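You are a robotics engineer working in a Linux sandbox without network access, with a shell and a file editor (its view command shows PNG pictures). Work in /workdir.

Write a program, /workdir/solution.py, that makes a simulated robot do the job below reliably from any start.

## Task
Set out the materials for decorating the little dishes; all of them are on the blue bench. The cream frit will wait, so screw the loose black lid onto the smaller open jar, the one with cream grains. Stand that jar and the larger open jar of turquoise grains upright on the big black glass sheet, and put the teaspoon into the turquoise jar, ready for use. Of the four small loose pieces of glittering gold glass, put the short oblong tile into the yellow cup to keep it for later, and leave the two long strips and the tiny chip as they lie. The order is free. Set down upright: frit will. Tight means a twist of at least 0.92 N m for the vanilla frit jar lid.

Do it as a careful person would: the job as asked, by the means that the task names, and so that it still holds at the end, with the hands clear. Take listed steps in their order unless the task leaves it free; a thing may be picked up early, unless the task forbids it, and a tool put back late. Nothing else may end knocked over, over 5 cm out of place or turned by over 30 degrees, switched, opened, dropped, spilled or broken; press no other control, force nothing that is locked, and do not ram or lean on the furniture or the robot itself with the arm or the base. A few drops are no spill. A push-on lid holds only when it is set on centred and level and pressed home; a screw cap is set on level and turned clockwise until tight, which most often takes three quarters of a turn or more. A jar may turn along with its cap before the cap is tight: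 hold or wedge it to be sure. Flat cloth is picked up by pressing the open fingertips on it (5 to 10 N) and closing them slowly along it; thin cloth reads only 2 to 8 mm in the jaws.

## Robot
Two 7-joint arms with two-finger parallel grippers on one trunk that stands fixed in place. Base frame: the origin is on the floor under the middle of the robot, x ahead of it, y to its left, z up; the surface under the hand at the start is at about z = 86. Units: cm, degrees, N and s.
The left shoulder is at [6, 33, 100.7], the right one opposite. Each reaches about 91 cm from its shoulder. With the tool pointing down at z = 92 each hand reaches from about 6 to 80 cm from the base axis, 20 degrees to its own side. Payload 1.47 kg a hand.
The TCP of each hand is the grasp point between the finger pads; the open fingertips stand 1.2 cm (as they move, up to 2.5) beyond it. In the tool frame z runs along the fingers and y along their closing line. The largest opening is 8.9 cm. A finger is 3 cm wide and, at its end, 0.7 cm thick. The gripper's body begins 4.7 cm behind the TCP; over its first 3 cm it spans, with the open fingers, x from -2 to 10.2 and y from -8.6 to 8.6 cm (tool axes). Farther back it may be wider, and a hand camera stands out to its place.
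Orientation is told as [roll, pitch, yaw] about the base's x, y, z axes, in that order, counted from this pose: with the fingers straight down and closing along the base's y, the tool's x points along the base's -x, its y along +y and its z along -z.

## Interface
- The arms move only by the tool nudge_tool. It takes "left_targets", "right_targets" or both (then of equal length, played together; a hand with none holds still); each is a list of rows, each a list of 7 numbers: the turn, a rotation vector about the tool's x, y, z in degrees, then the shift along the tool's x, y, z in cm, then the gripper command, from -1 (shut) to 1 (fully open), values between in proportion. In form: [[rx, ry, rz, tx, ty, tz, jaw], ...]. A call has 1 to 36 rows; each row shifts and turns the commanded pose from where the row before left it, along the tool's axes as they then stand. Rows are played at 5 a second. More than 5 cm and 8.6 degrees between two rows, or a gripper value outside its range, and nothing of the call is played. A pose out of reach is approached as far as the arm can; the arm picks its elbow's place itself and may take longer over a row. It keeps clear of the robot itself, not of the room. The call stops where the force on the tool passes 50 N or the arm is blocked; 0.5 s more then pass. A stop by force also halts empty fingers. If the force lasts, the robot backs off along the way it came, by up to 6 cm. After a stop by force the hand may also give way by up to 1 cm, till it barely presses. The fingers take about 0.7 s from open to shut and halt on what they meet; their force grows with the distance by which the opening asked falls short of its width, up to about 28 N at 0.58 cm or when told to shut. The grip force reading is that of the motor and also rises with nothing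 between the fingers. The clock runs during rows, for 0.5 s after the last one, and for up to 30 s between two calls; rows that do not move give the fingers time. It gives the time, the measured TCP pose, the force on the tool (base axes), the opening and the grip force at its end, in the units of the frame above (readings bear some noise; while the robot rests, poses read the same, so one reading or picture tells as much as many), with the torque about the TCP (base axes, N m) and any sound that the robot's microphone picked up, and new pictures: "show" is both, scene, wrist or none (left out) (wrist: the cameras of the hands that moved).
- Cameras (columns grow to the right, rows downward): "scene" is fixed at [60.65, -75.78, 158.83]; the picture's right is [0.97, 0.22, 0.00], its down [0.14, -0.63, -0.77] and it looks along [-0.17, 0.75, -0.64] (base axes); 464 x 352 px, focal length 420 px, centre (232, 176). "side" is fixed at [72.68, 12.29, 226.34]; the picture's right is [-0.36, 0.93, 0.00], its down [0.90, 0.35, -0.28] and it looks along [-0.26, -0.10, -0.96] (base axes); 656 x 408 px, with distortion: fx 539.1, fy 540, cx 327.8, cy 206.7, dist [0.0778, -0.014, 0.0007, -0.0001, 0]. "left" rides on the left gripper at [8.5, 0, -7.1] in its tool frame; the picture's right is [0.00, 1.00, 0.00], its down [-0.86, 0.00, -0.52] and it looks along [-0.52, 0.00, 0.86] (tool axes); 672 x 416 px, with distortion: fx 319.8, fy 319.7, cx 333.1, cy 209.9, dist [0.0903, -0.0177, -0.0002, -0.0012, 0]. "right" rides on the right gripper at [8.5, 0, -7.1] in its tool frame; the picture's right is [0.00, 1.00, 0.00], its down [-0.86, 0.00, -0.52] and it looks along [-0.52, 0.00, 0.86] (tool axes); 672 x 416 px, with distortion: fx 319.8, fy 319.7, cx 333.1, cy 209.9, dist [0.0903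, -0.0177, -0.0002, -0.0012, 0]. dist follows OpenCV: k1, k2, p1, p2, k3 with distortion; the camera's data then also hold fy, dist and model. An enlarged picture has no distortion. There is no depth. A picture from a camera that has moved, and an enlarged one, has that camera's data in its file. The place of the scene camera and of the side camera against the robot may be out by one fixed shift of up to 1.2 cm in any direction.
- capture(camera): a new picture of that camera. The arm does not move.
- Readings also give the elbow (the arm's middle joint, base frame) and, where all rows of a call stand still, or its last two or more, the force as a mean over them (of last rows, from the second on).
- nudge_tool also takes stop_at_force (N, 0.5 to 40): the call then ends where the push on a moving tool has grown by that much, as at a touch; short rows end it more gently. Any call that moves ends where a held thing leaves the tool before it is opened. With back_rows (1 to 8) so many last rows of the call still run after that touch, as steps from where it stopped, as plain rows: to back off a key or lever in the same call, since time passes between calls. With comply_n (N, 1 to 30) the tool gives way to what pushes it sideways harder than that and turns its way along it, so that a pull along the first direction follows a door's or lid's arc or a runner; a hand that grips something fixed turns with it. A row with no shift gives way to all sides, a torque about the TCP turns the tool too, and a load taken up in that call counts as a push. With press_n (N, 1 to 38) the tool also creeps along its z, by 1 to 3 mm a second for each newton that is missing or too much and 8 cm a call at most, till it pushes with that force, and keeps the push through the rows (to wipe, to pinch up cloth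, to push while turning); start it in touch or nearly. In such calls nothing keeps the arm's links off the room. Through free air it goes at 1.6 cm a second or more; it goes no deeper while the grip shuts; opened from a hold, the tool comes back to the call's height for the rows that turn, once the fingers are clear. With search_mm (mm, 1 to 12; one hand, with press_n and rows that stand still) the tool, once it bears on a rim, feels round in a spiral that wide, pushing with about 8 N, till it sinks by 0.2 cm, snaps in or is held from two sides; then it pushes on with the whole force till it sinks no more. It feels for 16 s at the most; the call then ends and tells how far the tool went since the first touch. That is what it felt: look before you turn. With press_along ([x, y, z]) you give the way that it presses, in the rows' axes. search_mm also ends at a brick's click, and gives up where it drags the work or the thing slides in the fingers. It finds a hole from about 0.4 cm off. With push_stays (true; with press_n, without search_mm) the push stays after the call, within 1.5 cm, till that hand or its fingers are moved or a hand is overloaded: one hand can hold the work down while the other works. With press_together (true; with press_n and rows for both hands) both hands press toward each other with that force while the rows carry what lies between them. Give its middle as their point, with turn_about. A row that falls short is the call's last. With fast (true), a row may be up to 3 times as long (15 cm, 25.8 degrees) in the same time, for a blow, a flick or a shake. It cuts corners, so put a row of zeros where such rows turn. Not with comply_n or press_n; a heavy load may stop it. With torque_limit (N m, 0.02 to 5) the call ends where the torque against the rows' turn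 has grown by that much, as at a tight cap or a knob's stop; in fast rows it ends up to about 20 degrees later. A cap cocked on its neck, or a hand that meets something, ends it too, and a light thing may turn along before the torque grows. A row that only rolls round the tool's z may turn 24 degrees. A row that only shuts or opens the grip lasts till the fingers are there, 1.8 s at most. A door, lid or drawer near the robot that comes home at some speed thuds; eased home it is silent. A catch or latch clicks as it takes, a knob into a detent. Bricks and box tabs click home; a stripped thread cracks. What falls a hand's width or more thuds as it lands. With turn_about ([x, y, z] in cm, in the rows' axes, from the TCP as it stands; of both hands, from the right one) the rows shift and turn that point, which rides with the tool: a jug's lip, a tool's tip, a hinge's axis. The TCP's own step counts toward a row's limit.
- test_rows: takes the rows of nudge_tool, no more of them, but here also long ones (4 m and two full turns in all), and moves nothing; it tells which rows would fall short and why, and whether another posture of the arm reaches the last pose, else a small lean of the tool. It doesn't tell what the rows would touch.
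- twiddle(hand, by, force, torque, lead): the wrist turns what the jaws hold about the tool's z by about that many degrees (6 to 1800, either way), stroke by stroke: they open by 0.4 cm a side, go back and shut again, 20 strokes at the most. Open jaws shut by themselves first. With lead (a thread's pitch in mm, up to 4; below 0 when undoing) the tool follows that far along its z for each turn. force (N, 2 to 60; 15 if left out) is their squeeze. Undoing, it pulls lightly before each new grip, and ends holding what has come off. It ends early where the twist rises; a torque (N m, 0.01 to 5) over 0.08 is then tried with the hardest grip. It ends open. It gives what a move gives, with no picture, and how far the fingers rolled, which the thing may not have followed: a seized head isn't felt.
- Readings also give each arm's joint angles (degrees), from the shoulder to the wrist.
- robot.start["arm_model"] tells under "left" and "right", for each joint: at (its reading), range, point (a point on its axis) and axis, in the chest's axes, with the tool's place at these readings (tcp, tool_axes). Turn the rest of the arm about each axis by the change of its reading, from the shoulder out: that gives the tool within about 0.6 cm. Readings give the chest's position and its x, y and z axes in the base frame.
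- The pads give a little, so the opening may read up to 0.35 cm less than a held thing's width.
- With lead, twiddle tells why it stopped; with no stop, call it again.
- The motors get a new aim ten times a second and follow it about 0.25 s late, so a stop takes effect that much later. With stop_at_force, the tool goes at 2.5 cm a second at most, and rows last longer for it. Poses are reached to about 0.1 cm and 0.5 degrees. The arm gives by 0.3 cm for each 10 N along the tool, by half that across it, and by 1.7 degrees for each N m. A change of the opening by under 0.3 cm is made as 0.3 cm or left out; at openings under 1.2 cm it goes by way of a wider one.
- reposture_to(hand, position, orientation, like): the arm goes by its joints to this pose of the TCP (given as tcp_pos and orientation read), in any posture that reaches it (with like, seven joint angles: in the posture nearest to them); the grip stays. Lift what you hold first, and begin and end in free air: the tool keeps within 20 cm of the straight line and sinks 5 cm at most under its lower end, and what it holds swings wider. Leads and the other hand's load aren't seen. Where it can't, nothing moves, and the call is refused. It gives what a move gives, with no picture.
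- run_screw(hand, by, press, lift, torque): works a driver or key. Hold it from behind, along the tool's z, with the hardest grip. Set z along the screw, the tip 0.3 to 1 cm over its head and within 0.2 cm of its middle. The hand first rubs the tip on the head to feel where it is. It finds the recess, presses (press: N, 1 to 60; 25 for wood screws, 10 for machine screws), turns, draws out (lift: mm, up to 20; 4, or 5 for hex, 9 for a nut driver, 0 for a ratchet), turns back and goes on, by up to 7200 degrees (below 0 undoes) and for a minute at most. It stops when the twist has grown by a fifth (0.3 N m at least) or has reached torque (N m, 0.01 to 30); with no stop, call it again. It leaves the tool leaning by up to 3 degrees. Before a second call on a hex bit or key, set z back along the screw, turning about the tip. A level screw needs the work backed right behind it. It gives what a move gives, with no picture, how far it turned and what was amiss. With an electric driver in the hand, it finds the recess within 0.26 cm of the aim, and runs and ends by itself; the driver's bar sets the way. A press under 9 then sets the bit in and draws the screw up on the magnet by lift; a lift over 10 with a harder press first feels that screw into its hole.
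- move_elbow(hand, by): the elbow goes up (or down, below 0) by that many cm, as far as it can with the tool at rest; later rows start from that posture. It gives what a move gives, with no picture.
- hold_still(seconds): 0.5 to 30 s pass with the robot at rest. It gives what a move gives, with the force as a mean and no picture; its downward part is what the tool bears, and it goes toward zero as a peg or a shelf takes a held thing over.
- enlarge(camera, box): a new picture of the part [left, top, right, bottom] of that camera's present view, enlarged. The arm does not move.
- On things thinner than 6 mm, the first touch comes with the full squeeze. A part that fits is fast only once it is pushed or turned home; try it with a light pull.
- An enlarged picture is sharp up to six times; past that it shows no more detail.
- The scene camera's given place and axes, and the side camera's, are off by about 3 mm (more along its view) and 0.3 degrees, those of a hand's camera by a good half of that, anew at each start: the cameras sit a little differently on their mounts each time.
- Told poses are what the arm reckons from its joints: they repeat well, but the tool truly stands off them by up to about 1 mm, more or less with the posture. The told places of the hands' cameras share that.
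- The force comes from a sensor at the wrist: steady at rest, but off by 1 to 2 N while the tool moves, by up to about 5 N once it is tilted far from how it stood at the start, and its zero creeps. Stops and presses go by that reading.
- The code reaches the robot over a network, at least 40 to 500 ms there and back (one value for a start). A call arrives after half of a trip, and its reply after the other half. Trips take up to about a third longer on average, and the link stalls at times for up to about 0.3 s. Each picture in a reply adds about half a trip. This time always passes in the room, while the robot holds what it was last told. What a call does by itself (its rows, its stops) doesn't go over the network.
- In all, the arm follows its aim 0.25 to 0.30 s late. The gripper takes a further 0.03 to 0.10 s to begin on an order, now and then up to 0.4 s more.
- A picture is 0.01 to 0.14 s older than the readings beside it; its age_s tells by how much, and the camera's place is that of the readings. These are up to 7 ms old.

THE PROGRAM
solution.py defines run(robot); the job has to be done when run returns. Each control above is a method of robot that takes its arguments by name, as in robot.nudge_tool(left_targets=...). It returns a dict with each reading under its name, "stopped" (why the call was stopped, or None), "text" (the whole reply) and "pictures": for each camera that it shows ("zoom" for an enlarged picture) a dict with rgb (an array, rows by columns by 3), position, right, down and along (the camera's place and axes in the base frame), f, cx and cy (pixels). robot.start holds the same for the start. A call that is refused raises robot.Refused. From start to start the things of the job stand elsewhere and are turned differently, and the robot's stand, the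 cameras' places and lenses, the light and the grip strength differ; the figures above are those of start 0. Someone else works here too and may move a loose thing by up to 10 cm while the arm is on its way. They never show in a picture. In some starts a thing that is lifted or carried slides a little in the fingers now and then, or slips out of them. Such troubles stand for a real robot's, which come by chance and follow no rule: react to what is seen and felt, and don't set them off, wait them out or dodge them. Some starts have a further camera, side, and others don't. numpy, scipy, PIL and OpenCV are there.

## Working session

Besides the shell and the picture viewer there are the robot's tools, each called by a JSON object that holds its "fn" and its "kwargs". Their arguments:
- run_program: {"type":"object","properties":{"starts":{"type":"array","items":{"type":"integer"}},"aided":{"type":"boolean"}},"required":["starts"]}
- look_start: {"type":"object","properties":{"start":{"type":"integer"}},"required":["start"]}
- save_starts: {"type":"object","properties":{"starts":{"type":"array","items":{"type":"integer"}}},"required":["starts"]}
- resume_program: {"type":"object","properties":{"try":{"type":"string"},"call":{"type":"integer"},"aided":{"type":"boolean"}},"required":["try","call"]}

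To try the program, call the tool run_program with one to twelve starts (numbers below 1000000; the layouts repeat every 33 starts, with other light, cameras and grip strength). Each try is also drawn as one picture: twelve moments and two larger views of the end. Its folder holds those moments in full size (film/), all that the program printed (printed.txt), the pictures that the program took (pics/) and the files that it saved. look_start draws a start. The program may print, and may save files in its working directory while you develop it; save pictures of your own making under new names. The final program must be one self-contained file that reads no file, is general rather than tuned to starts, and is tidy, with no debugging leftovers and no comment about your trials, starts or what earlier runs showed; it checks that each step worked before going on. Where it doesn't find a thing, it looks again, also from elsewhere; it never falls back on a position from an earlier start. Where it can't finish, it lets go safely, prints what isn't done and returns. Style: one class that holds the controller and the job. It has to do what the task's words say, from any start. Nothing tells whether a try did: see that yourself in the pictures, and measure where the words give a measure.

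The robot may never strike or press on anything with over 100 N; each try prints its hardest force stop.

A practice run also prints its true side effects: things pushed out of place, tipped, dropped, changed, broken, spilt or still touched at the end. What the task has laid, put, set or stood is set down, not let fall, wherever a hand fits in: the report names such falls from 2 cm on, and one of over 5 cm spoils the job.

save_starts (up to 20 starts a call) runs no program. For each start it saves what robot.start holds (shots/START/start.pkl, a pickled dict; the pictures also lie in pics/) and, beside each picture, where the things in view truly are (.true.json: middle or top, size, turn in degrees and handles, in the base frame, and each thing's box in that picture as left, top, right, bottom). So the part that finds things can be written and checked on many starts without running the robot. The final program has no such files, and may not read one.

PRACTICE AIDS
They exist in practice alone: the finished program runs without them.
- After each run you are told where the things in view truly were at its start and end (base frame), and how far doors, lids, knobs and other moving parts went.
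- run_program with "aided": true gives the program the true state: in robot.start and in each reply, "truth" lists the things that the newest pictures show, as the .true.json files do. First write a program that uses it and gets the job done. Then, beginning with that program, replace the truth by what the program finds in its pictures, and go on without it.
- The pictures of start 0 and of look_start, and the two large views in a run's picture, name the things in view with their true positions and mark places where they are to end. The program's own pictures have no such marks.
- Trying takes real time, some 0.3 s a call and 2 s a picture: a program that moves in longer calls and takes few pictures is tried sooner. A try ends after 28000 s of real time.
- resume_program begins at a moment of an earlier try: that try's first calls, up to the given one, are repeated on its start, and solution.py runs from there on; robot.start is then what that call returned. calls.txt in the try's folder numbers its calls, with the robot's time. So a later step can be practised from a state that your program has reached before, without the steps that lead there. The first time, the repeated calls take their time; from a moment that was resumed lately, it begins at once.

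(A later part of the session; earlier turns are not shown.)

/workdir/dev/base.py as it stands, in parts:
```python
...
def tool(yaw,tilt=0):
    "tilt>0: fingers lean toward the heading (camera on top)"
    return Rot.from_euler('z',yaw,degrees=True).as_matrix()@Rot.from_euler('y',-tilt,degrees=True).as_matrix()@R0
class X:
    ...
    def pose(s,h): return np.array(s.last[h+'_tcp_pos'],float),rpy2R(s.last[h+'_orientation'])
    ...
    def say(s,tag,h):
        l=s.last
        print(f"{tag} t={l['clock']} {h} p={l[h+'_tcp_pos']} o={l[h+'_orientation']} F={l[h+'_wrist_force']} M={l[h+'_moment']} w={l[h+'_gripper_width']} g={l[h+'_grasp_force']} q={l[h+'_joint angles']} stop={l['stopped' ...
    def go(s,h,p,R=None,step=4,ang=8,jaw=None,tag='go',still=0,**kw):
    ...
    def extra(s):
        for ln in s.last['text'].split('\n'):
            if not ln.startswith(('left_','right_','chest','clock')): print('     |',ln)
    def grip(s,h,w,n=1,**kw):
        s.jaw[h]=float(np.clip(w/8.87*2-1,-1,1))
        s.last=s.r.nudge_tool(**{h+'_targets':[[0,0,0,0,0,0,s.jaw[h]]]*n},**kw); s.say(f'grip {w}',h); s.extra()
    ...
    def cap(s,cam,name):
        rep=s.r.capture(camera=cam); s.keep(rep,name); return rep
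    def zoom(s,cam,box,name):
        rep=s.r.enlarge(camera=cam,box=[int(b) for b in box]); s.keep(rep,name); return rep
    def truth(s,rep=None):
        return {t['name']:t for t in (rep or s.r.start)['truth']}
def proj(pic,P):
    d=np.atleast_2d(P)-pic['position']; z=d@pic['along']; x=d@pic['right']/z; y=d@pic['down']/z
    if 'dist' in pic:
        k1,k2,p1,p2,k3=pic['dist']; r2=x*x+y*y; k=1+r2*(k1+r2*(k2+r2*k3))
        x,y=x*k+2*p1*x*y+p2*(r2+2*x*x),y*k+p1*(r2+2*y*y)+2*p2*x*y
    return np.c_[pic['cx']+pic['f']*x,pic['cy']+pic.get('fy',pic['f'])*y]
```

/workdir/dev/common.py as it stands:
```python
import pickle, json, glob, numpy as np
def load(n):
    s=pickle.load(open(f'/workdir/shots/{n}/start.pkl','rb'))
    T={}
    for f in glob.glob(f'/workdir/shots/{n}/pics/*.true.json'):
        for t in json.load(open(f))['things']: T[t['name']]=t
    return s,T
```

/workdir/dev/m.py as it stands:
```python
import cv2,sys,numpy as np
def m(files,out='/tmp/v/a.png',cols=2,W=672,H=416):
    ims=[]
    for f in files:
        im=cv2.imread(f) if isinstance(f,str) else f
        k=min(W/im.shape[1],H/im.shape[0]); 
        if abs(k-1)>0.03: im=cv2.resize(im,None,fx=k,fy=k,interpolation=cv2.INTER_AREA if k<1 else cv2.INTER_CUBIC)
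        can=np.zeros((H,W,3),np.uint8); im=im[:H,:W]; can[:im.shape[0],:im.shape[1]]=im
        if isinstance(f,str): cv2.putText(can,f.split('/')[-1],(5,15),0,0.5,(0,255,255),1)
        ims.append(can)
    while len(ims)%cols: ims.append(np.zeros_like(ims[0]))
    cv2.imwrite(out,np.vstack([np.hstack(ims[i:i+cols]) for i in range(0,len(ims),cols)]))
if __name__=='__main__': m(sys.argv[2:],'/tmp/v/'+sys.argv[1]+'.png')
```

View /tmp/v/a.png

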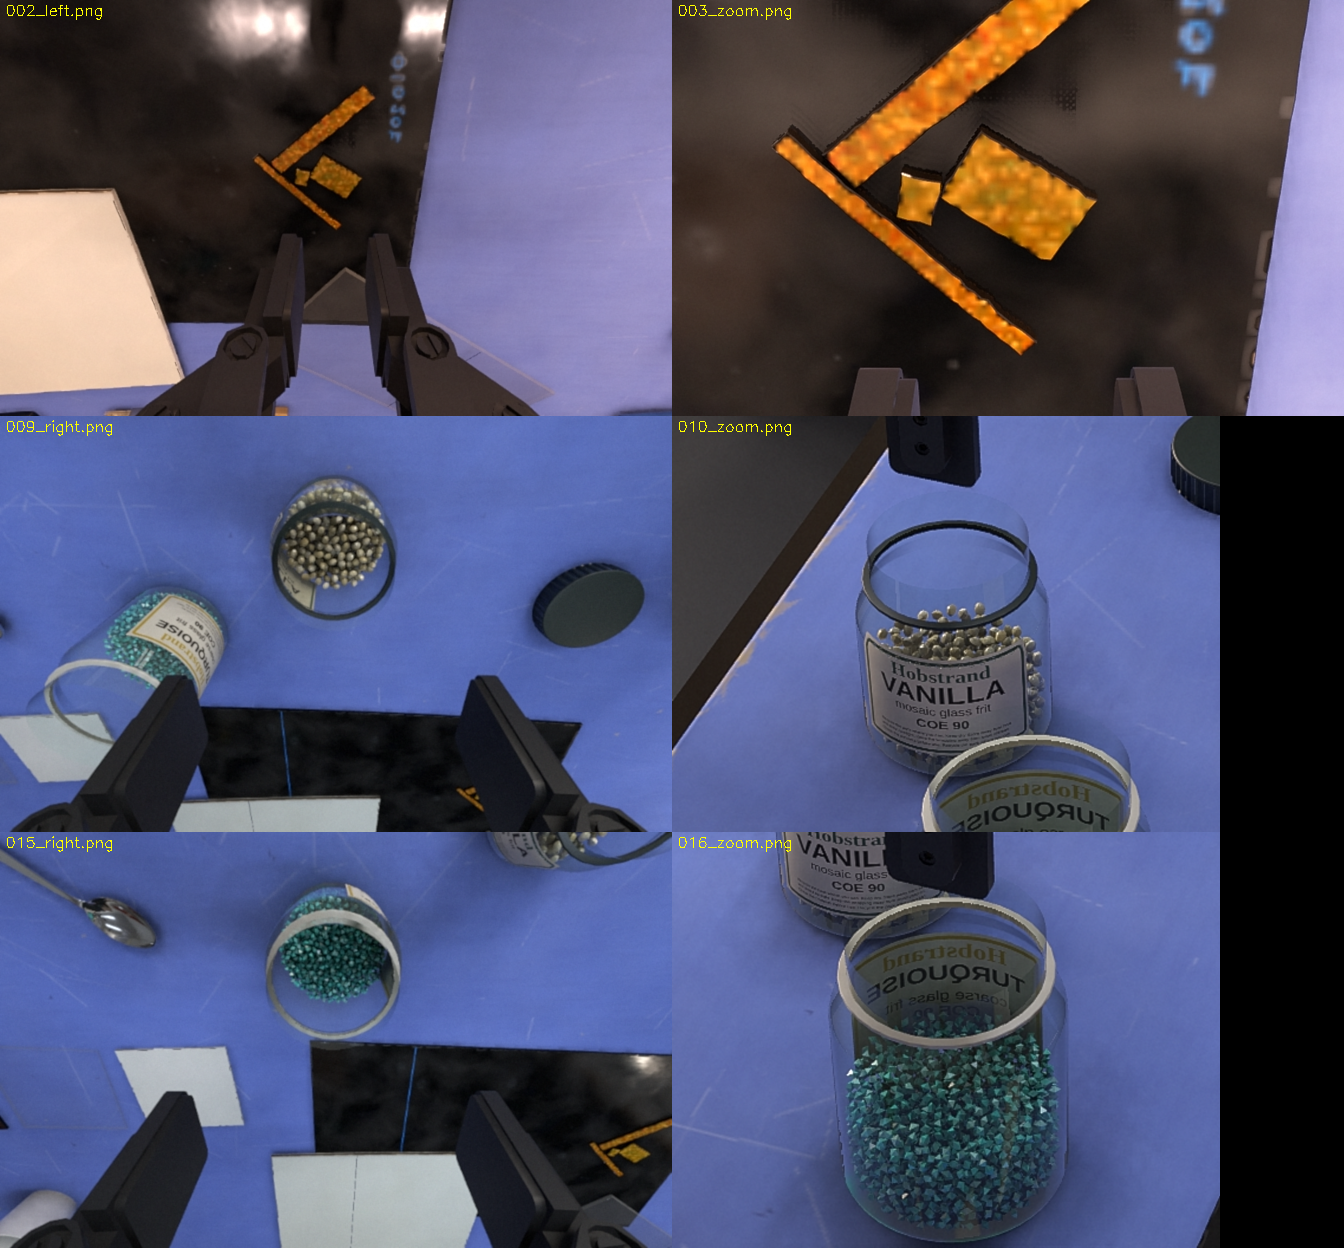

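View /tmp/v/b.png

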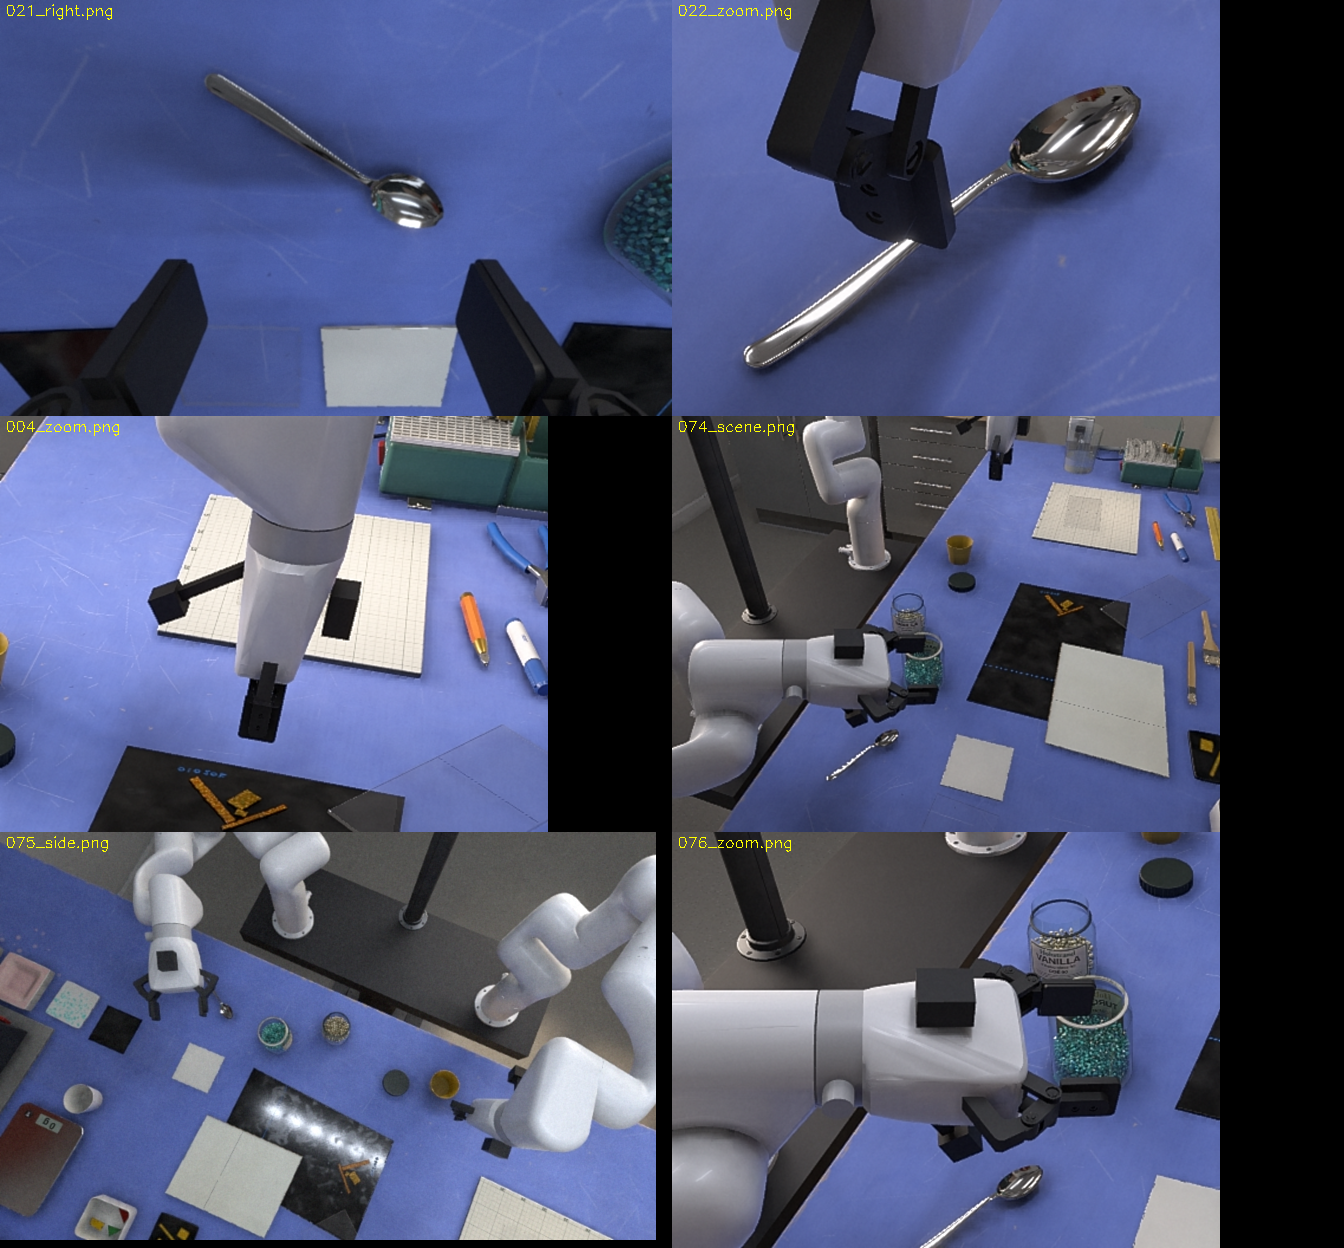

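```bash
cd /workdir; cat > dev/vis.py <<'E'
import sys; sys.path.insert(0,'/workdir/dev')
from base import *
from m import m
def lp(f): return pickle.load(open(f,'rb'))['pic']
def lj(f):
    j=json.load(open(f.replace('.png','.json'))); j={k:(np.array(v) if isinstance(v,list) else v) for k,v in j.items()}
    j['rgb']=cv2.imread(f)[:,:,::-1].copy(); return j
def rect(pic,c,z,half,res):
    n=int(2*half/res); g=(np.arange(n)-(n-1)/2)*res
    Xs,Ys=np.meshgrid(c[0]+g,c[1]+g,indexing='ij')
    uv=proj(pic,np.c_[Xs.ravel(),Ys.ravel(),np.full(n*n,z)]).astype(np.float32).reshape(n,n,2)
    return cv2.remap(pic['rgb'],uv[...,0],uv[...,1],cv2.INTER_CUBIC)
def circ(c,z,r,n=90):
    a=np.linspace(0,2*np.pi,n); return np.c_[c[0]+r*np.cos(a),c[1]+r*np.sin(a),np.full(n,z)]
def draw(pic,curves,k=1,box=None):
    im=cv2.resize(pic['rgb'][:,:,::-1],None,fx=k,fy=k,interpolation=cv2.INTER_CUBIC)
    for P in curves:
        for u in (proj(pic,P)+.5)*k-.5: cv2.circle(im,(int(round(u[0])),int(round(u[1]))),1,(0,0,255),-1)
    if box: im=im[box[1]*k:box[3]*k,box[0]*k:box[2]*k]
    return im
E
cat > /tmp/t.py <<'E'
import sys; sys.path.insert(0,'/workdir/dev')
from vis import *
from common import load
from scipy.ndimage import map_coordinates
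# ring radius/height from known centres over many start pictures
for name,sign,zs,rs in (('vanilla frit jar',-1,np.arange(92.6,95.1,.2),np.arange(2.8,3.7,.05)),('turquoise frit jar',1,np.arange(94.6,97.1,.2),np.arange(3,4,.05))):
    S=np.zeros((len(zs),len(rs)))
    for n in range(0,40):
        s,T=load(n); c=T[name]['centre']
        for cam in('left','right'):
            pic=s['pictures'][cam]; g=pic['rgb'].astype(float); g=g[...,0] if sign>0 else g[...,2]
            u=proj(pic,circ(c,94,4))
            if u.min()<3 or u[:,0].max()>668 or u[:,1].max()>240: continue
            for i,z in enumerate(zs):
                for j,r in enumerate(rs):
                    u=proj(pic,circ(c,z,r,60)); S[i,j]+=sign*map_coordinates(g,[u[:,1],u[:,0]],order=1).mean()
    i,j=np.unravel_index(S.argmax(),S.shape); print(name,zs[i],rs[j]); print(np.round(S.max(1)-S.max()),np.round(S[i]-S.max()))
R='/workdir/runs/003_start2/'
a=lp(R+'van_right.pkl');b=lp(R+'tur_right.pkl')
m([rect(a,(35.1,-5.4),93.6,5,.02)[:,:,::-1],rect(b,(43.4,-18.5),95.6,5,.02)[:,:,::-1],rect(lp(R+'tilez_zoom.pkl'),(66.3,13.7),86.6,5,.02)[:,:,::-1],rect(lp(R+'tea_right.pkl'),(39.9,-37.7),86.7,7.5,.03)[:,:,::-1]],W=500,H=500)
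E
python3 /tmp/t.py
```

```text
vanilla frit jar 93.2 3.0999999999999988
[ -430.  -224.   -49.     0.   -54.  -212.  -445.  -658.  -815.  -969.
 -1107. -1238. -1356.] [ -961.  -779.  -583.  -385.  -208.   -71.     0.    -7.   -98.  -274.
  -523.  -834. -1174. -1517. -1837. -2115. -2347. -2550. -2716.]
turquoise frit jar 95.2 3.3999999999999986
[ -944.  -563.  -210.     0.   -41.  -319.  -758. -1157. -1408. -1597.
 -1733. -1837. -1915.] [-2134. -1848. -1522. -1181.  -847.  -538.  -275.   -91.     0.   -17.
  -148.  -368.  -656.  -989. -1337. -1691. -2020. -2289. -2494. -2644.]
```

View /tmp/v/a.png

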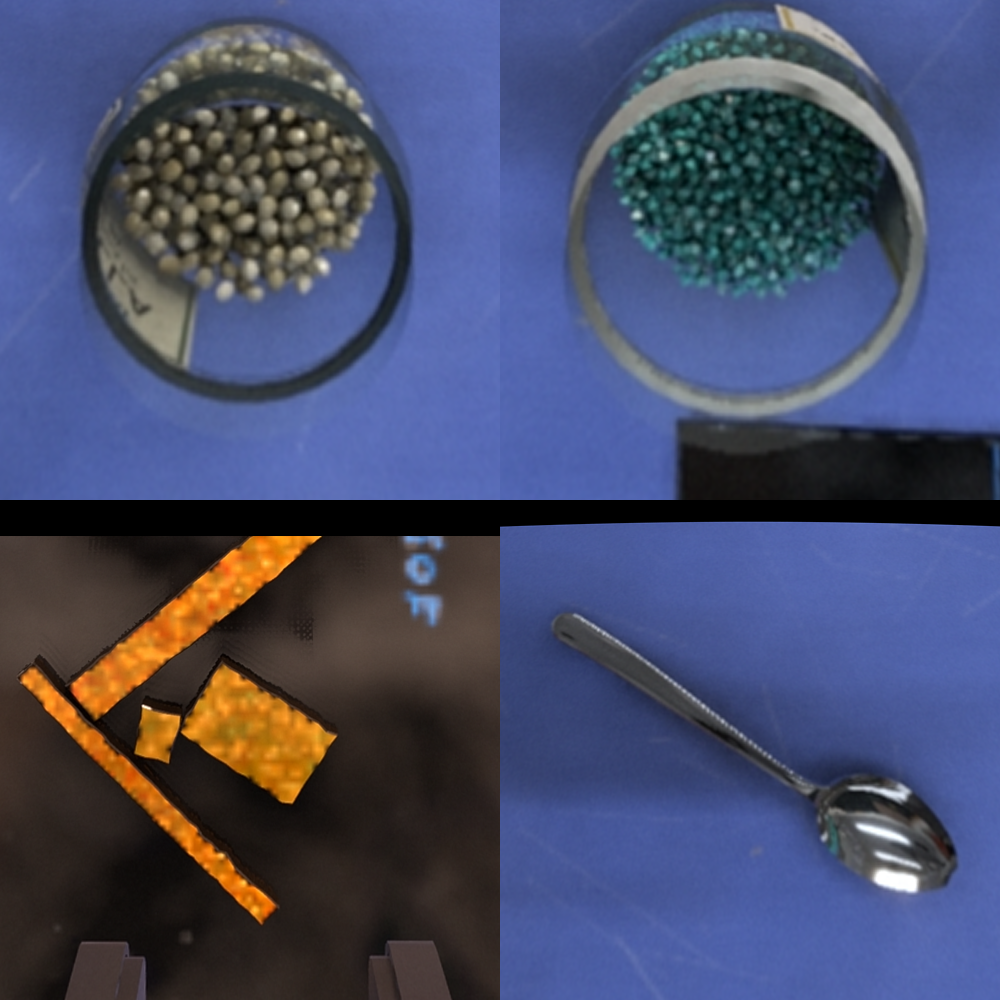

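```bash
cd /workdir; python3 - <<'E'
s=open('dev/base.py').read()
s=s.replace("""if not ln.startswith(('left_','right_','chest','clock')): print('     |',ln)""","""if not ln.startswith(('left_','right_','chest','clock','left joints','right joints','stopped in')): print('     |',ln)""")
s=s.replace("""q={l[h+'_joint angles']} stop={l['stopped']}")""","""q={np.round(l[h+'_joint angles']).astype(int).tolist()} stop={str(l['stopped'])[:110]}".replace(', ',','))""")
open('dev/base.py','w').write(s)
E
cat > dev/e2.py <<'E'
def run(robot):
    x=X(robot); T=x.truth()
    lid=np.array(T['vanilla frit jar lid']['centre']); jar=np.array(T['vanilla frit jar']['centre'])
    # look at the right hand from the left camera
    x.go('right',[45,-45,112],tool(-90))
    x.go('left',[lid[0],lid[1],105],tool(90))
    x.go('left',[lid[0],lid[1],105],tool(180))
    x.grip('left',7.8)
    x.go('left',[lid[0],lid[1],88.3],step=2)
    x.go('left',[lid[0],lid[1],88.25],step=2)
    x.cap('left','lid0')
    x.grip('left',0,n=3)
    x.cap('left','lid1')
    x.go('left',[lid[0],lid[1],99],step=2,still=4)
    x.go('left',[jar[0],jar[1],99],step=2,still=2)
    x.go('left',[jar[0],jar[1],97.6],step=1,still=2)
    x.cap('left','lid2')
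    u=proj(robot.start['pictures']['scene'],jar+[0,0,3])[0]
    box=[u[0]-40,u[1]-32,u[0]+40,u[1]+32]
    x.zoom('scene',box,'z0')
    x.go('left',[jar[0],jar[1],94],step=0.15,stop_at_force=5,tag='touch')
    x.zoom('scene',box,'z1')
    for i in range(16):
        x.last=robot.nudge_tool(left_targets=[[0,0,5,0,0,0,-1]]*3,press_n=10,torque_limit=0.6); x.say('turn','left'); x.extra()
        if x.last['stopped']: break
    x.zoom('scene',box,'z2')
    x.cap('left','lid3')
E
cat dev/base.py dev/e2.py > solution.py
```

```text
(no output)
```

{"fn": "run_program", "kwargs": {"starts": [1], "aided": true}}

```text
start 1: the program ran to its end; ended at 49 s after 34 calls; force stops 0; side effects: frit vanilla/cap is still touched; picture: runs/004_start1/film.png
truly, at the start (base frame, cm): dichroic glass tile middle [66.3, 13.7, 86.4], turned -123.0 degrees; frit cup middle [38.6, 40.0, 88.8], turned 88.0 degrees; vanilla frit jar middle [35.0, 3.8, 90.5], turned -54.0 degrees; big black glass sheet middle [66.4, -0.7, 86.1], turned -90.0 degrees; turquoise frit jar middle [40.7, -19.1, 91.5], turned 102.0 degrees; teaspoon middle [38.2, -33.1, 86.7], turned 136.0 degrees; vanilla frit jar lid middle [41.0, 14.0, 86.8], turned -90.0 degrees
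truly, at the end (base frame, cm): dichroic glass tile middle [66.3, 13.7, 86.4], turned -123.0 degrees; frit cup middle [38.6, 40.0, 88.8], turned 88.0 degrees; vanilla frit jar middle [35.0, 3.5, 90.5], turned -108.0 degrees; big black glass sheet middle [66.4, -0.7, 86.1], turned -90.0 degrees; turquoise frit jar middle [40.7, -19.1, 91.5], turned 102.0 degrees; teaspoon middle [38.2, -33.1, 86.7], turned 136.0 degrees; vanilla frit jar lid middle [35.0, 3.5, 94.7], turned 30.0 degrees; clear glass square middle [58.5, -45.5, 86.1], turned -93.0 degrees; white glass square middle [58.5, -33.5, 86.1], turned -88.0 degrees; wide dichroic glass strip middle [63.5, 12.9, 86.4], turned 129.0 degrees; black glass square middle [58.5, -57.5, 86.1], turned -89.0 degrees; thin dichroic glass strip middle [67.5, 11.5, 86.4], turned 45.0 degrees; fused white glass blank middle [57.2, -70.5, 86.3], turned -92.0 degrees; frit cup middle [76.5, -53.5, 88.8], turned -90.0 degrees; clear glass square middle [72.5, -65.0, 86.1], turned -87.0 degrees
.1,0.1,-179.9] F=[0.0,0.2,0.7] M=[0.0,0.02,-0.01] w=6.7 g=28.0 q=[26,-12,18,128,4,63,42] stop=stopped in row 6 (left hand): the force on the tool changed by as much as was asked; the commanded pose now li
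turn t=27.7 left p=[35.0,3.72,97.15] o=[-0.3,0.1,165.2] F=[-1.8,1.6,10.5] M=[0.26,0.14,0.11] w=6.7 g=27.8 q=[28,-11,17,128,3,63,28] stop=None
turn t=29.1 left p=[35.04,3.76,97.14] o=[-0.5,0.2,150.3] F=[-0.8,2.0,9.3] M=[0.33,0.03,0.08] w=6.7 g=28.4 q=[29,-11,16,128,3,63,13] stop=None
turn t=30.5 left p=[34.98,3.85,96.46] o=[0.0,-0.2,135.1] F=[0.4,0.5,0.1] M=[0.01,0.01,0.0] w=6.7 g=27.4 q=[30,-11,14,129,3,62,-2] stop=None
turn t=31.9 left p=[35.27,3.72,96.23] o=[-0.2,0.8,120.5] F=[2.8,1.3,8.6] M=[-0.09,-0.18,0.07] w=6.7 g=27.8 q=[31,-11,13,129,3,60,-17] stop=None
turn t=33.3 left p=[35.32,3.65,96.22] o=[-0.1,0.8,105.3] F=[2.8,-0.3,9.7] M=[-0.15,0.0,0.05] w=6.7 g=28.0 q=[32,-11,12,129,3,61,-32] stop=None
turn t=34.7 left p=[35.24,3.53,96.21] o=[-0.2,0.8,90.2] F=[1.8,-0.9,10.5] M=[-0.02,0.16,0.05] w=6.7 g=27.7 q=[34,-11,11,129,3,61,-47] stop=None
turn t=36.0 left p=[35.21,3.52,96.2] o=[-0.4,0.6,75.2] F=[1.5,-1.7,10.1] M=[-0.17,0.19,0.05] w=6.7 g=27.8 q=[35,-11,10,129,2,61,-62] stop=None
turn t=37.4 left p=[35.21,3.53,96.19] o=[-0.5,0.5,60.2] F=[0.9,-1.6,10.5] M=[-0.04,0.21,0.05] w=6.7 g=27.7 q=[36,-10,9,129,2,61,-76] stop=None
turn t=38.8 left p=[35.18,3.54,96.2] o=[-0.6,0.3,45.0] F=[0.4,-2.6,8.8] M=[-0.1,0.24,0.07] w=6.7 g=27.8 q=[37,-10,8,129,2,61,-91] stop=None
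turn t=40.1 left p=[35.17,3.52,96.18] o=[-0.5,0.0,30.2] F=[0.5,-1.9,10.4] M=[0.02,0.25,0.05] w=6.7 g=28.2 q=[38,-10,7,129,2,61,-106] stop=None
turn t=41.5 left p=[35.14,3.49,96.16] o=[-0.4,0.0,15.0] F=[0.4,-2.0,10.2] M=[0.06,0.14,0.05] w=6.7 g=28.5 q=[39,-10,6,129,1,61,-121] stop=None
turn t=42.9 left p=[35.07,3.51,96.13] o=[-0.6,0.0,0.3] F=[-1.1,-2.2,9.4] M=[0.08,0.16,0.04] w=6.7 g=27.7 q=[40,-10,4,129,1,61,-136] stop=None
turn t=44.3 left p=[35.07,3.49,96.11] o=[-0.4,-0.2,-15.0] F=[-1.0,-2.4,10.6] M=[0.06,0.13,0.05] w=6.7 g=27.9 q=[42,-10,4,129,1,61,-150] stop=None
turn t=45.7 left p=[35.01,3.5,96.08] o=[-0.3,-0.1,-29.7] F=[-2.2,-1.9,9.5] M=[0.1,0.13,0.05] w=6.7 g=27.7 q=[43,-10,2,129,1,61,-165] stop=None
turn t=47.1 left p=[34.99,3.5,96.05] o=[-0.1,-0.3,-44.9] F=[-2.3,-0.9,10.7] M=[0.13,0.13,0.06] w=6.7 g=27.9 q=[65,-11,-19,129,-4,61,-176] stop=None
turn t=48.4 left p=[35.06,3.52,96.0] o=[-0.1,-0.2,-59.7] F=[-1.9,0.0,10.3] M=[0.03,0.08,0.05] w=6.7 g=27.7 q=[113,-23,-61,128,-22,65,-176] stop=None
```

```bash
cd /workdir; R=runs/004_start1; head -14 $R/printed.txt | cut -c1-220; ls $R/pics | grep png | tr '\n' ' '; python3 dev/m.py a $(ls $R/pics/*.png | grep -v 000_)
```

```text
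go [ 45 -45 112] t=3.1 right p=[45.01,-44.94,112.06] o=[-0.2,-0.1,-89.8] F=[-0.1,0.5,0.2] M=[-0.05,-0.01,0.0] w=8.88 g=0.1 q=[37,-19,-44,105,-13,89,-95] stop=None
go [ 41.  14. 105.] t=6.3 left p=[40.98,14.05,105.01] o=[0.3,-0.1,90.1] F=[0.1,0.0,-0.1] M=[0.0,0.03,-0.01] w=8.88 g=0.0 q=[32,-16,-3,119,-1,77,-61] stop=None
go [ 41.  14. 105.] t=9.4 left p=[41.0,14.02,105.01] o=[0.0,0.1,-179.9] F=[0.1,-0.2,0.0] M=[0.03,0.02,0.0] w=8.88 g=0.1 q=[21,-16,6,120,2,76,27] stop=None
grip 7.8 t=10.6 left p=[41.02,14.0,105.04] o=[-0.1,0.1,-179.9] F=[0.1,-0.1,0.1] M=[0.02,0.02,0.0] w=7.81 g=0.1 q=[21,-16,7,120,2,76,27] stop=None
go [41.  14.  88.3] t=13.1 left p=[41.0,13.97,88.29] o=[-0.1,0.0,-179.9] F=[0.2,0.0,0.1] M=[0.0,0.04,-0.01] w=7.81 g=0.0 q=[21,-7,8,139,1,48,28] stop=None
go [41.   14.   88.25] t=14.1 left p=[40.99,13.95,88.21] o=[-0.1,0.1,-179.9] F=[0.2,0.0,0.0] M=[0.0,0.04,-0.01] w=7.81 g=0.0 q=[21,-7,8,139,1,47,28] stop=None
grip 0 t=16.0 left p=[40.98,13.95,88.2] o=[-0.1,0.1,-179.9] F=[0.3,0.0,0.2] M=[0.0,0.06,0.0] w=6.7 g=28.0 q=[21,-7,8,140,1,47,28] stop=None
go [41. 14. 99.] t=19.2 left p=[40.98,14.01,98.98] o=[-0.1,0.1,-179.9] F=[0.0,-0.1,-0.2] M=[0.03,0.02,0.0] w=6.7 g=27.4 q=[20,-15,8,128,2,66,27] stop=None
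go [35.   3.8 99. ] t=21.6 left p=[35.01,3.74,98.98] o=[-0.1,0.1,-179.9] F=[0.1,0.1,-0.1] M=[-0.02,0.03,0.0] w=6.7 g=27.8 q=[26,-12,18,126,4,66,42] stop=None
go [35.   3.8 97.6] t=23.2 left p=[35.02,3.8,97.6] o=[-0.1,0.1,-179.9] F=[0.0,0.0,0.2] M=[0.0,0.02,0.0] w=6.7 g=28.1 q=[26,-12,18,128,4,64,42] stop=None
touch [35.   3.8 94. ] t=25.9 left p=[35.05,3.76,97.19] o=[-0.1,0.1,-179.9] F=[0.0,0.2,0.7] M=[0.0,0.02,-0.01] w=6.7 g=28.0 q=[26,-12,18,128,4,63,42] stop=stopped in row 6 (left hand): the force on the tool changed by as
turn t=27.7 left p=[35.0,3.72,97.15] o=[-0.3,0.1,165.2] F=[-1.8,1.6,10.5] M=[0.26,0.14,0.11] w=6.7 g=27.8 q=[28,-11,17,128,3,63,28] stop=None
turn t=29.1 left p=[35.04,3.76,97.14] o=[-0.5,0.2,150.3] F=[-0.8,2.0,9.3] M=[0.33,0.03,0.08] w=6.7 g=28.4 q=[29,-11,16,128,3,63,13] stop=None
turn t=30.5 left p=[34.98,3.85,96.46] o=[0.0,-0.2,135.1] F=[0.4,0.5,0.1] M=[0.01,0.01,0.0] w=6.7 g=27.4 q=[30,-11,14,129,3,62,-2] stop=None
000_left.png 000_right.png 000_scene.png 000_side.png 009_left.png 011_left.png 016_left.png 017_zoom.png 020_zoom.png 041_zoom.png 042_left.png 
```

View /tmp/v/a.png

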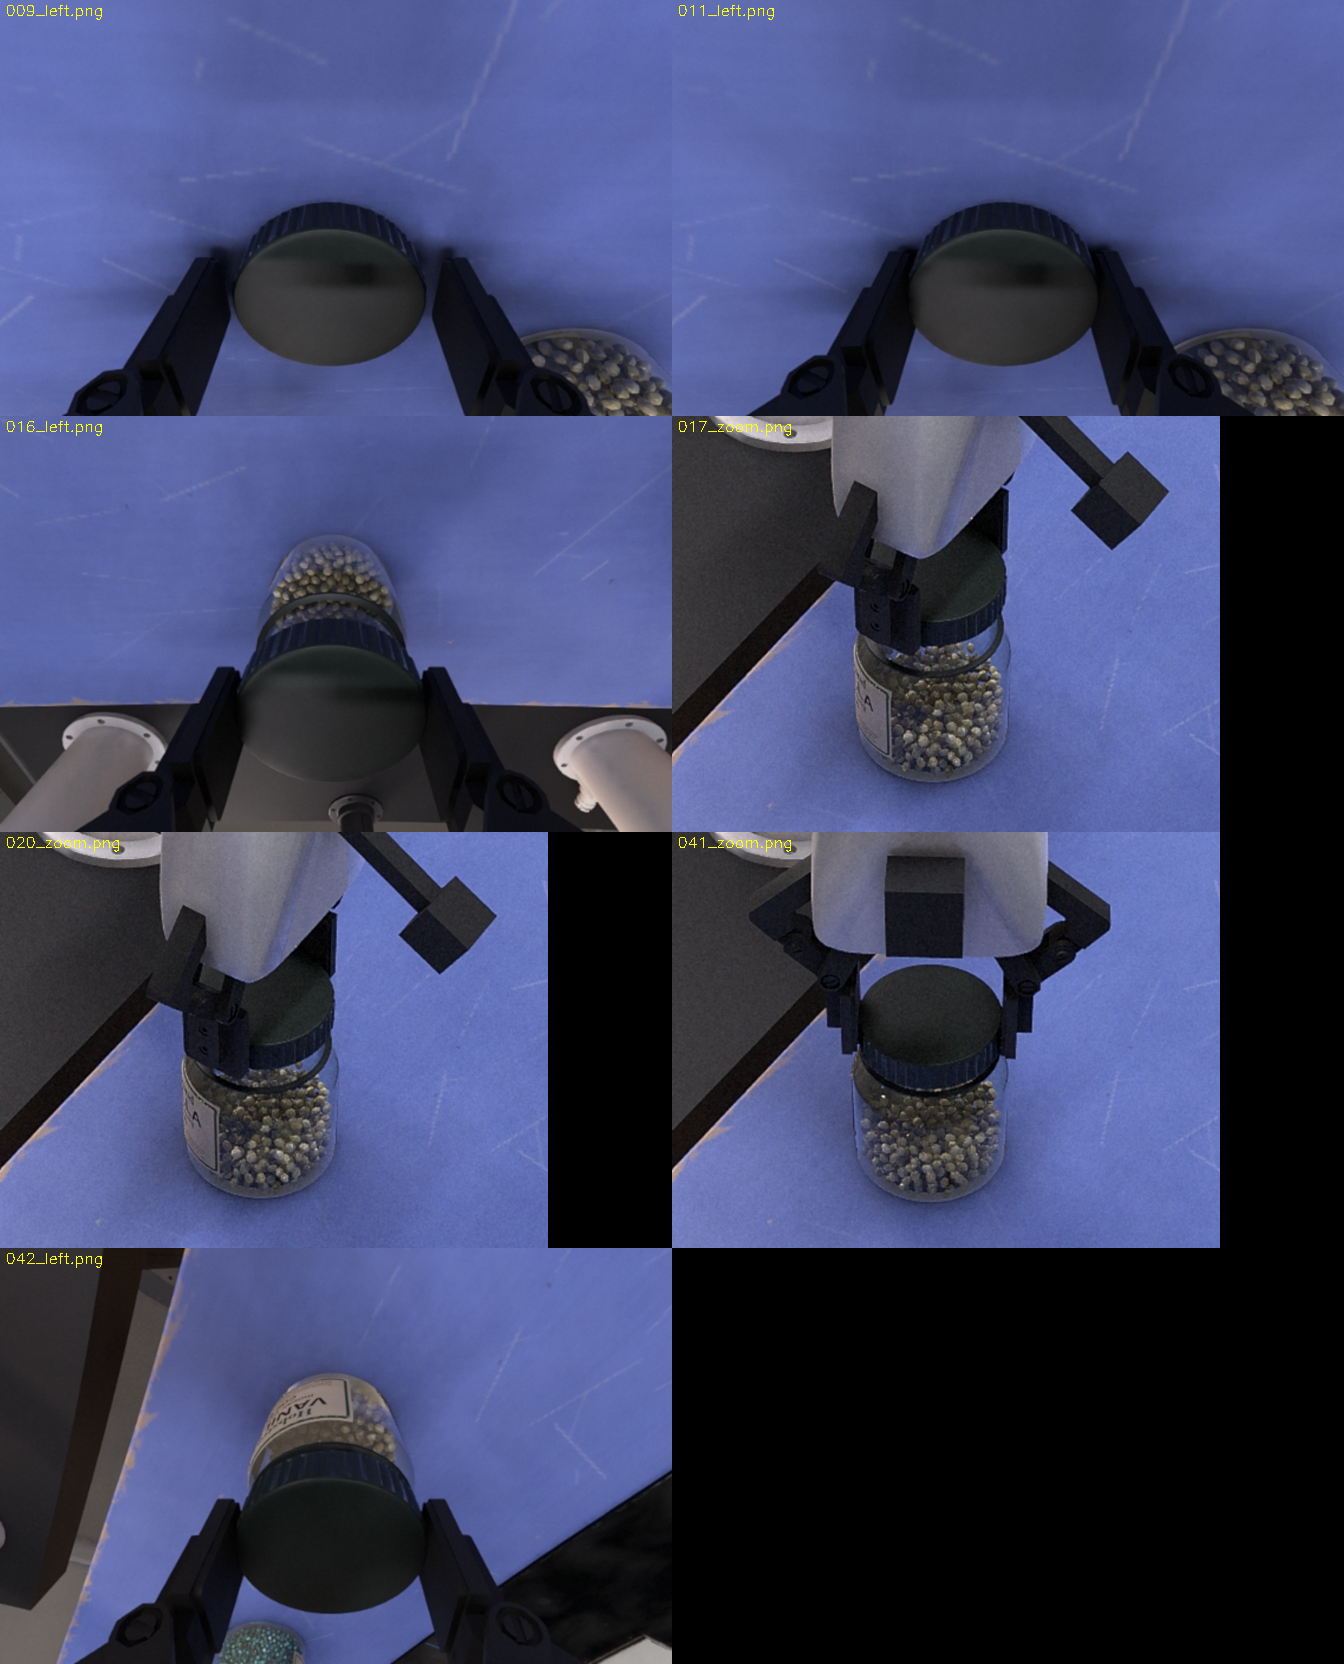

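```bash
cd /workdir; tail -5 runs/004_start1/calls.txt | cut -c1-200; cat > dev/e3.py <<'E'
def run(robot):
    x=X(robot); x.jaw['left']=-1
    x.grip('left',7.9)
    p=x.pose('left')[0]; p[:2]=[35.0,3.5]; p[2]+=0.0
    x.cmd['left']=x.pose('left')
    x.go('left',p,tool(30)); x.go('left',p,tool(120)); x.go('left',p,tool(210)); x.go('left',p,tool(270))
    x.grip('left',0,n=3)
    def st():
        rep=robot.capture(camera='left'); T=x.truth(rep)
        print('   ',[(k[8:],T[k]['centre'],T[k]['yaw']) for k in T if k.startswith('vanilla')])
    for i in range(9):
        x.last=robot.nudge_tool(left_targets=[[0,0,5,0,0,0,-1]]*4,press_n=10); x.say('turn','left'); x.extra()
        if i%2==0: st()
    for f in (20,30,38,38):
        x.last=robot.nudge_tool(left_targets=[[0,0,0,0,0,0,-1]]*4+[[0,0,2,0,0,0,-1]]*8,press_n=f); x.say('turn%d'%f,'left'); x.extra()
        st()
E
cat dev/base.py dev/e3.py > solution.py
```

```text
30 45.7 s nudge_tool
31 47.1 s nudge_tool
32 48.4 s nudge_tool
33 48.6 s enlarge
34 49.0 s capture
```

{"fn": "resume_program", "kwargs": {"try": "004_start1", "call": 34, "aided": true}}

```text
start 1: the program ran to its end; ended at 95 s after 28 calls; force stops 0; side effects: frit vanilla is still touched; frit vanilla/cap is still touched; picture: runs/005_start1/film.png
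truly, at the start (base frame, cm): dichroic glass tile middle [66.3, 13.7, 86.4], turned -123.0 degrees; frit cup middle [38.6, 40.0, 88.8], turned 88.0 degrees; vanilla frit jar middle [35.0, 3.8, 90.5], turned -54.0 degrees; big black glass sheet middle [66.4, -0.7, 86.1], turned -90.0 degrees; turquoise frit jar middle [40.7, -19.1, 91.5], turned 102.0 degrees; teaspoon middle [38.2, -33.1, 86.7], turned 136.0 degrees; vanilla frit jar lid middle [41.0, 14.0, 86.8], turned -90.0 degrees
truly, at the end (base frame, cm): dichroic glass tile middle [66.3, 13.7, 86.4], turned -123.0 degrees; frit cup middle [38.6, 40.0, 88.8], turned 88.0 degrees; vanilla frit jar middle [35.6, 3.1, 90.5], turned 95.0 degrees; big black glass sheet middle [66.4, -0.7, 86.1], turned -90.0 degrees; turquoise frit jar middle [40.7, -19.1, 91.5], turned 102.0 degrees; teaspoon middle [38.2, -33.1, 86.7], turned 136.0 degrees; vanilla frit jar lid middle [35.6, 3.1, 94.6], turned 153.0 degrees; clear glass square middle [58.5, -45.5, 86.1], turned -93.0 degrees; wide dichroic glass strip middle [63.5, 12.9, 86.4], turned 129.0 degrees; white glass square middle [58.5, -33.5, 86.1], turned -88.0 degrees; black glass square middle [58.5, -57.5, 86.1], turned -89.0 degrees; thin dichroic glass strip middle [67.5, 11.5, 86.4], turned 45.0 degrees; fused white glass blank middle [57.2, -70.5, 86.3], turned -92.0 degrees; frit cup middle [76.5, -53.5, 88.8], turned -90.0 degrees; clear glass square middle [72.5, -65.0, 86.1], turned -87.0 degrees
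.0, 3.5, 94.6], 10.0)]
turn t=67.9 left p=[34.98,3.56,95.41] o=[0.0,0.1,-130.1] F=[0.1,-0.4,9.7] M=[0.18,0.18,0.05] w=6.62 g=27.5 q=[71,-11,-24,130,-5,60,100] stop=None
turn t=69.5 left p=[35.02,3.48,95.38] o=[-0.1,0.2,-150.0] F=[-0.1,-0.8,9.7] M=[0.04,0.08,0.06] w=6.62 g=27.9 q=[72,-11,-25,130,-5,60,80] stop=None
    [('frit jar', [34.8, 3.4, 90.5], -115.0), ('frit jar lid', [34.8, 3.4, 94.6], -30.0)]
turn t=71.3 left p=[34.97,3.45,95.36] o=[-0.1,0.1,-170.2] F=[-2.7,-0.4,11.9] M=[0.11,0.08,0.05] w=6.62 g=27.6 q=[73,-11,-26,130,-6,60,60] stop=None
turn t=73.0 left p=[35.08,3.58,95.36] o=[-0.1,0.2,170.1] F=[0.7,0.4,9.7] M=[0.04,0.03,0.12] w=6.62 g=27.5 q=[74,-11,-27,130,-6,60,40] stop=None
    [('frit jar', [34.9, 3.6, 90.5], -130.0), ('frit jar lid', [34.9, 3.6, 94.6], -70.0)]
turn t=75.0 left p=[34.99,3.55,95.34] o=[-0.1,0.2,150.1] F=[-1.6,0.8,10.3] M=[0.01,0.04,0.07] w=6.62 g=27.7 q=[74,-11,-28,130,-6,60,21] stop=None
turn t=76.6 left p=[35.07,3.56,95.36] o=[-0.2,0.2,130.1] F=[0.8,0.9,10.2] M=[0.06,0.06,0.1] w=6.62 g=27.9 q=[76,-11,-29,130,-6,60,1] stop=None
    [('frit jar', [34.9, 3.7, 90.5], -169.0), ('frit jar lid', [34.9, 3.7, 94.6], -109.0)]
turn t=78.5 left p=[35.08,3.58,95.36] o=[-0.2,0.2,110.2] F=[0.9,-0.1,10.2] M=[0.01,0.03,0.12] w=6.62 g=27.7 q=[77,-12,-30,130,-7,60,-19] stop=None
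turn t=80.0 left p=[35.04,3.57,95.36] o=[-0.2,0.2,89.8] F=[0.0,-0.2,10.6] M=[-0.06,0.04,0.11] w=6.62 g=28.2 q=[78,-12,-31,130,-7,60,-39] stop=None
    [('frit jar', [35.0, 3.7, 90.5], 151.0), ('frit jar lid', [35.0, 3.7, 94.6], -150.0)]
turn20 t=83.6 left p=[35.09,3.46,95.34] o=[-0.2,0.3,74.2] F=[-2.2,1.5,21.8] M=[0.19,0.16,0.21] w=6.62 g=27.8 q=[79,-12,-32,130,-7,60,-55] stop=None
    [('frit jar', [35.1, 3.6, 90.5], 136.0), ('frit jar lid', [35.1, 3.6, 94.6], -165.0)]
turn30 t=87.1 left p=[35.35,3.29,95.26] o=[-1.0,0.3,58.3] F=[0.5,1.3,28.3] M=[-0.06,0.01,0.3] w=6.62 g=28.2 q=[79,-12,-32,130,-7,59,-71] stop=None
    [('frit jar', [35.4, 3.4, 90.5], 121.0), ('frit jar lid', [35.4, 3.4, 94.6], 179.0)]
turn38 t=90.7 left p=[35.39,3.16,94.4] o=[-1.0,-0.1,42.6] F=[-1.1,1.6,37.6] M=[0.15,0.21,0.32] w=6.7 g=27.9 q=[80,-10,-33,131,-7,57,-86] stop=None
    [('frit jar', [35.6, 3.2, 90.5], 110.0), ('frit jar lid', [35.6, 3.2, 94.6], 167.0)]
turn38 t=94.2 left p=[35.48,3.09,94.26] o=[-1.4,-0.5,26.5] F=[1.8,0.0,36.3] M=[-0.08,0.01,0.35] w=6.77 g=27.7 q=[81,-11,-34,131,-7,57,-102] stop=None
    [('frit jar', [35.6, 3.1, 90.5], 95.0), ('frit jar lid', [35.6, 3.1, 94.6], 153.0)]
```

```bash
cd /workdir; cat > dev/kin.py <<'E'
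class Kin:
    def __init__(s,start,h):
        m=start['arm_model'][h]; C=np.array(start['chest axes']).T; c=np.array(start['chest position'])
        s.at=np.array(m['at']); s.lo,s.hi=np.array(m['range']).T
        s.P=np.array(m['point'])@C.T+c; s.A=np.array(m['axis'])@C.T; s.A/=np.linalg.norm(s.A,axis=1)[:,None]
        s.tcp=C@np.array(m['tcp'])+c; s.R=Rot.from_matrix(C@np.array(m['tool_axes']).T).as_matrix()
    def fk(s,q):
        R=np.eye(3);t=np.zeros(3);P=[];A=[]
        Rs=Rot.from_rotvec(s.A*np.radians(np.array(q)-s.at)[:,None]).as_matrix()
        for i in range(7):
            P.append(R@s.P[i]+t);A.append(R@s.A[i])
            t=t+R@(s.P[i]-Rs[i]@s.P[i]); R=R@Rs[i]
        return R@s.tcp+t,R@s.R,np.array(P),np.array(A)
    def ik(s,p,R,q,n=60):
        q=np.array(q,float)
        for _ in range(n):
            t,Q,P,A=s.fk(q)
            e=np.r_[(p-t)/25,Rot.from_matrix(R@Q.T).as_rotvec()]
            if np.abs(e).max()<1e-3: return q
            J=np.r_[np.cross(A,t-P).T/25,A.T]
            dq=np.degrees(J.T@np.linalg.solve(J@J.T+1e-3*np.eye(6),e)); dq*=min(1,25/np.abs(dq).max())
            q=np.clip(q+dq,s.lo,s.hi)
        return None
def hold_R(head,tilt):
    "camera up, fingers toward head, dipping by tilt"
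    return tool(head+180,-(90-tilt))
E
cat > /tmp/t.py <<'E'
import sys; sys.path.insert(0,'/workdir/dev')
from base import *; from common import load
exec(open('/workdir/dev/kin.py').read())
s,T=load(1); k=Kin(s,'right')
print(np.round(hold_R(90,10),2))
print(k.fk([60.6, -97.5, -80.2, 152.9, -93.3, 21.7, -171.1])[0])
rng=np.random.default_rng(0)
for p in ([42,0,91.5],[42,-10,91.5],[58,5,91.8]):
  for head in (30,60,75,90,110):
    best=[]
    for i in range(150):
        q=k.ik(np.array(p),hold_R(head,8),rng.uniform(k.lo,k.hi)*0.8)
        if q is None: continue
        t,Q,P,A=k.fk(q); mar=np.minimum(q-k.lo,k.hi-q).min()
        low=min(P[5][2]-6*abs(A[5][2]),P[3][2]-6)
        best.append((min(mar,25)*0.2+min(low,100),mar,low,q,P[3],P[5]))
    best.sort(key=lambda b:-b[0])
    best=[b for b in best if abs(b[3][2])<110] or best
    if best: b=best[0]; print(p,head,'mar %.0f low %.1f'%b[1:3],np.round(b[3]),np.round(b[4]),np.round(b[5]))
E
time python3 /tmp/t.py
```

```text
[[ 0.    1.    0.  ]
 [ 0.17 -0.    0.98]
 [ 0.98  0.   -0.17]]
[ 49.9441255  -35.14688303 108.05143927]
[42, 0, 91.5] 30 mar 16 low 99.8 [ -48.   13.   96.  158. -158.   64.  159.] [ 14. -34. 129.] [ 23. -14. 102.]
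[42, 0, 91.5] 60 mar 24 low 98.6 [ 125.   20.  -91.  157.  151.   71. -151.] [  4. -22. 128.] [ 27. -19. 102.]
[42, 0, 91.5] 75 mar 23 low 98.7 [ -85.  -15.  107.  151.  126.   79. -152.] [ 10. -24. 129.] [ 32. -22. 102.]
[42, 0, 91.5] 90 mar 24 low 98.7 [  46.   13.  -30.  141.  104.   81. -151.] [ 16. -27. 128.] [ 38. -24. 102.]
[42, 0, 91.5] 110 mar 27 low 98.2 [  54.   31.  -45.  124.   91.  105. -148.] [ 20. -21. 124.] [ 46. -23. 101.]
[42, -10, 91.5] 30 mar 0 low 101.9 [   8.  -16.   30.  169. -173.   57. -175.] [  2. -31. 130.] [ 21. -21. 102.]
[42, -10, 91.5] 60 mar 24 low 98.6 [-84.  67.  90. 154. 132.  14. 151.] [ 14. -59. 112.] [ 33. -32. 101.]
[42, -10, 91.5] 75 mar 25 low 98.4 [ -90.  -27.   91.  156.  113.   99. -150.] [ 11. -20. 127.] [ 32. -32. 101.]
[42, -10, 91.5] 90 mar 25 low 98.4 [-105.  -44.  100.  144.  106.  122. -150.] [ 17. -14. 121.] [ 38. -34. 101.]
[42, -10, 91.5] 110 mar 25 low 98.5 [   2.   21.   -3.  126.   69.   95. -150.] [ 21. -33. 126.] [ 46. -33. 101.]
[58, 5, 91.8] 30 mar 5 low 100.0 [  92.   35.  -55.  123. -170.   42. -158.] [ 10. -14. 123.] [ 36.  -4. 102.]
[58, 5, 91.8] 60 mar 25 low 98.7 [  53.   25.  -27.  123.  141.   60. -150.] [ 18. -21. 125.] [ 43. -13. 102.]
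[58, 5, 91.8] 75 mar 23 low 99.1 [ -10.   33.   36.  114.  108.   48. -152.] [ 26. -33. 123.] [ 48. -17. 102.]
[58, 5, 91.8] 90 mar 35 low 97.1 [   3.   36.   17.  104.   92.   66. -140.] [ 27. -30. 122.] [ 53. -19. 101.]
[58, 5, 91.8] 110 mar 44 low 95.7 [  31.   51.  -25.   82.   95.  102. -131.] [ 29. -22. 115.] [ 61. -19. 100.]
real	0m14.833s
user	0m14.401s
sys	0m0.091s
```

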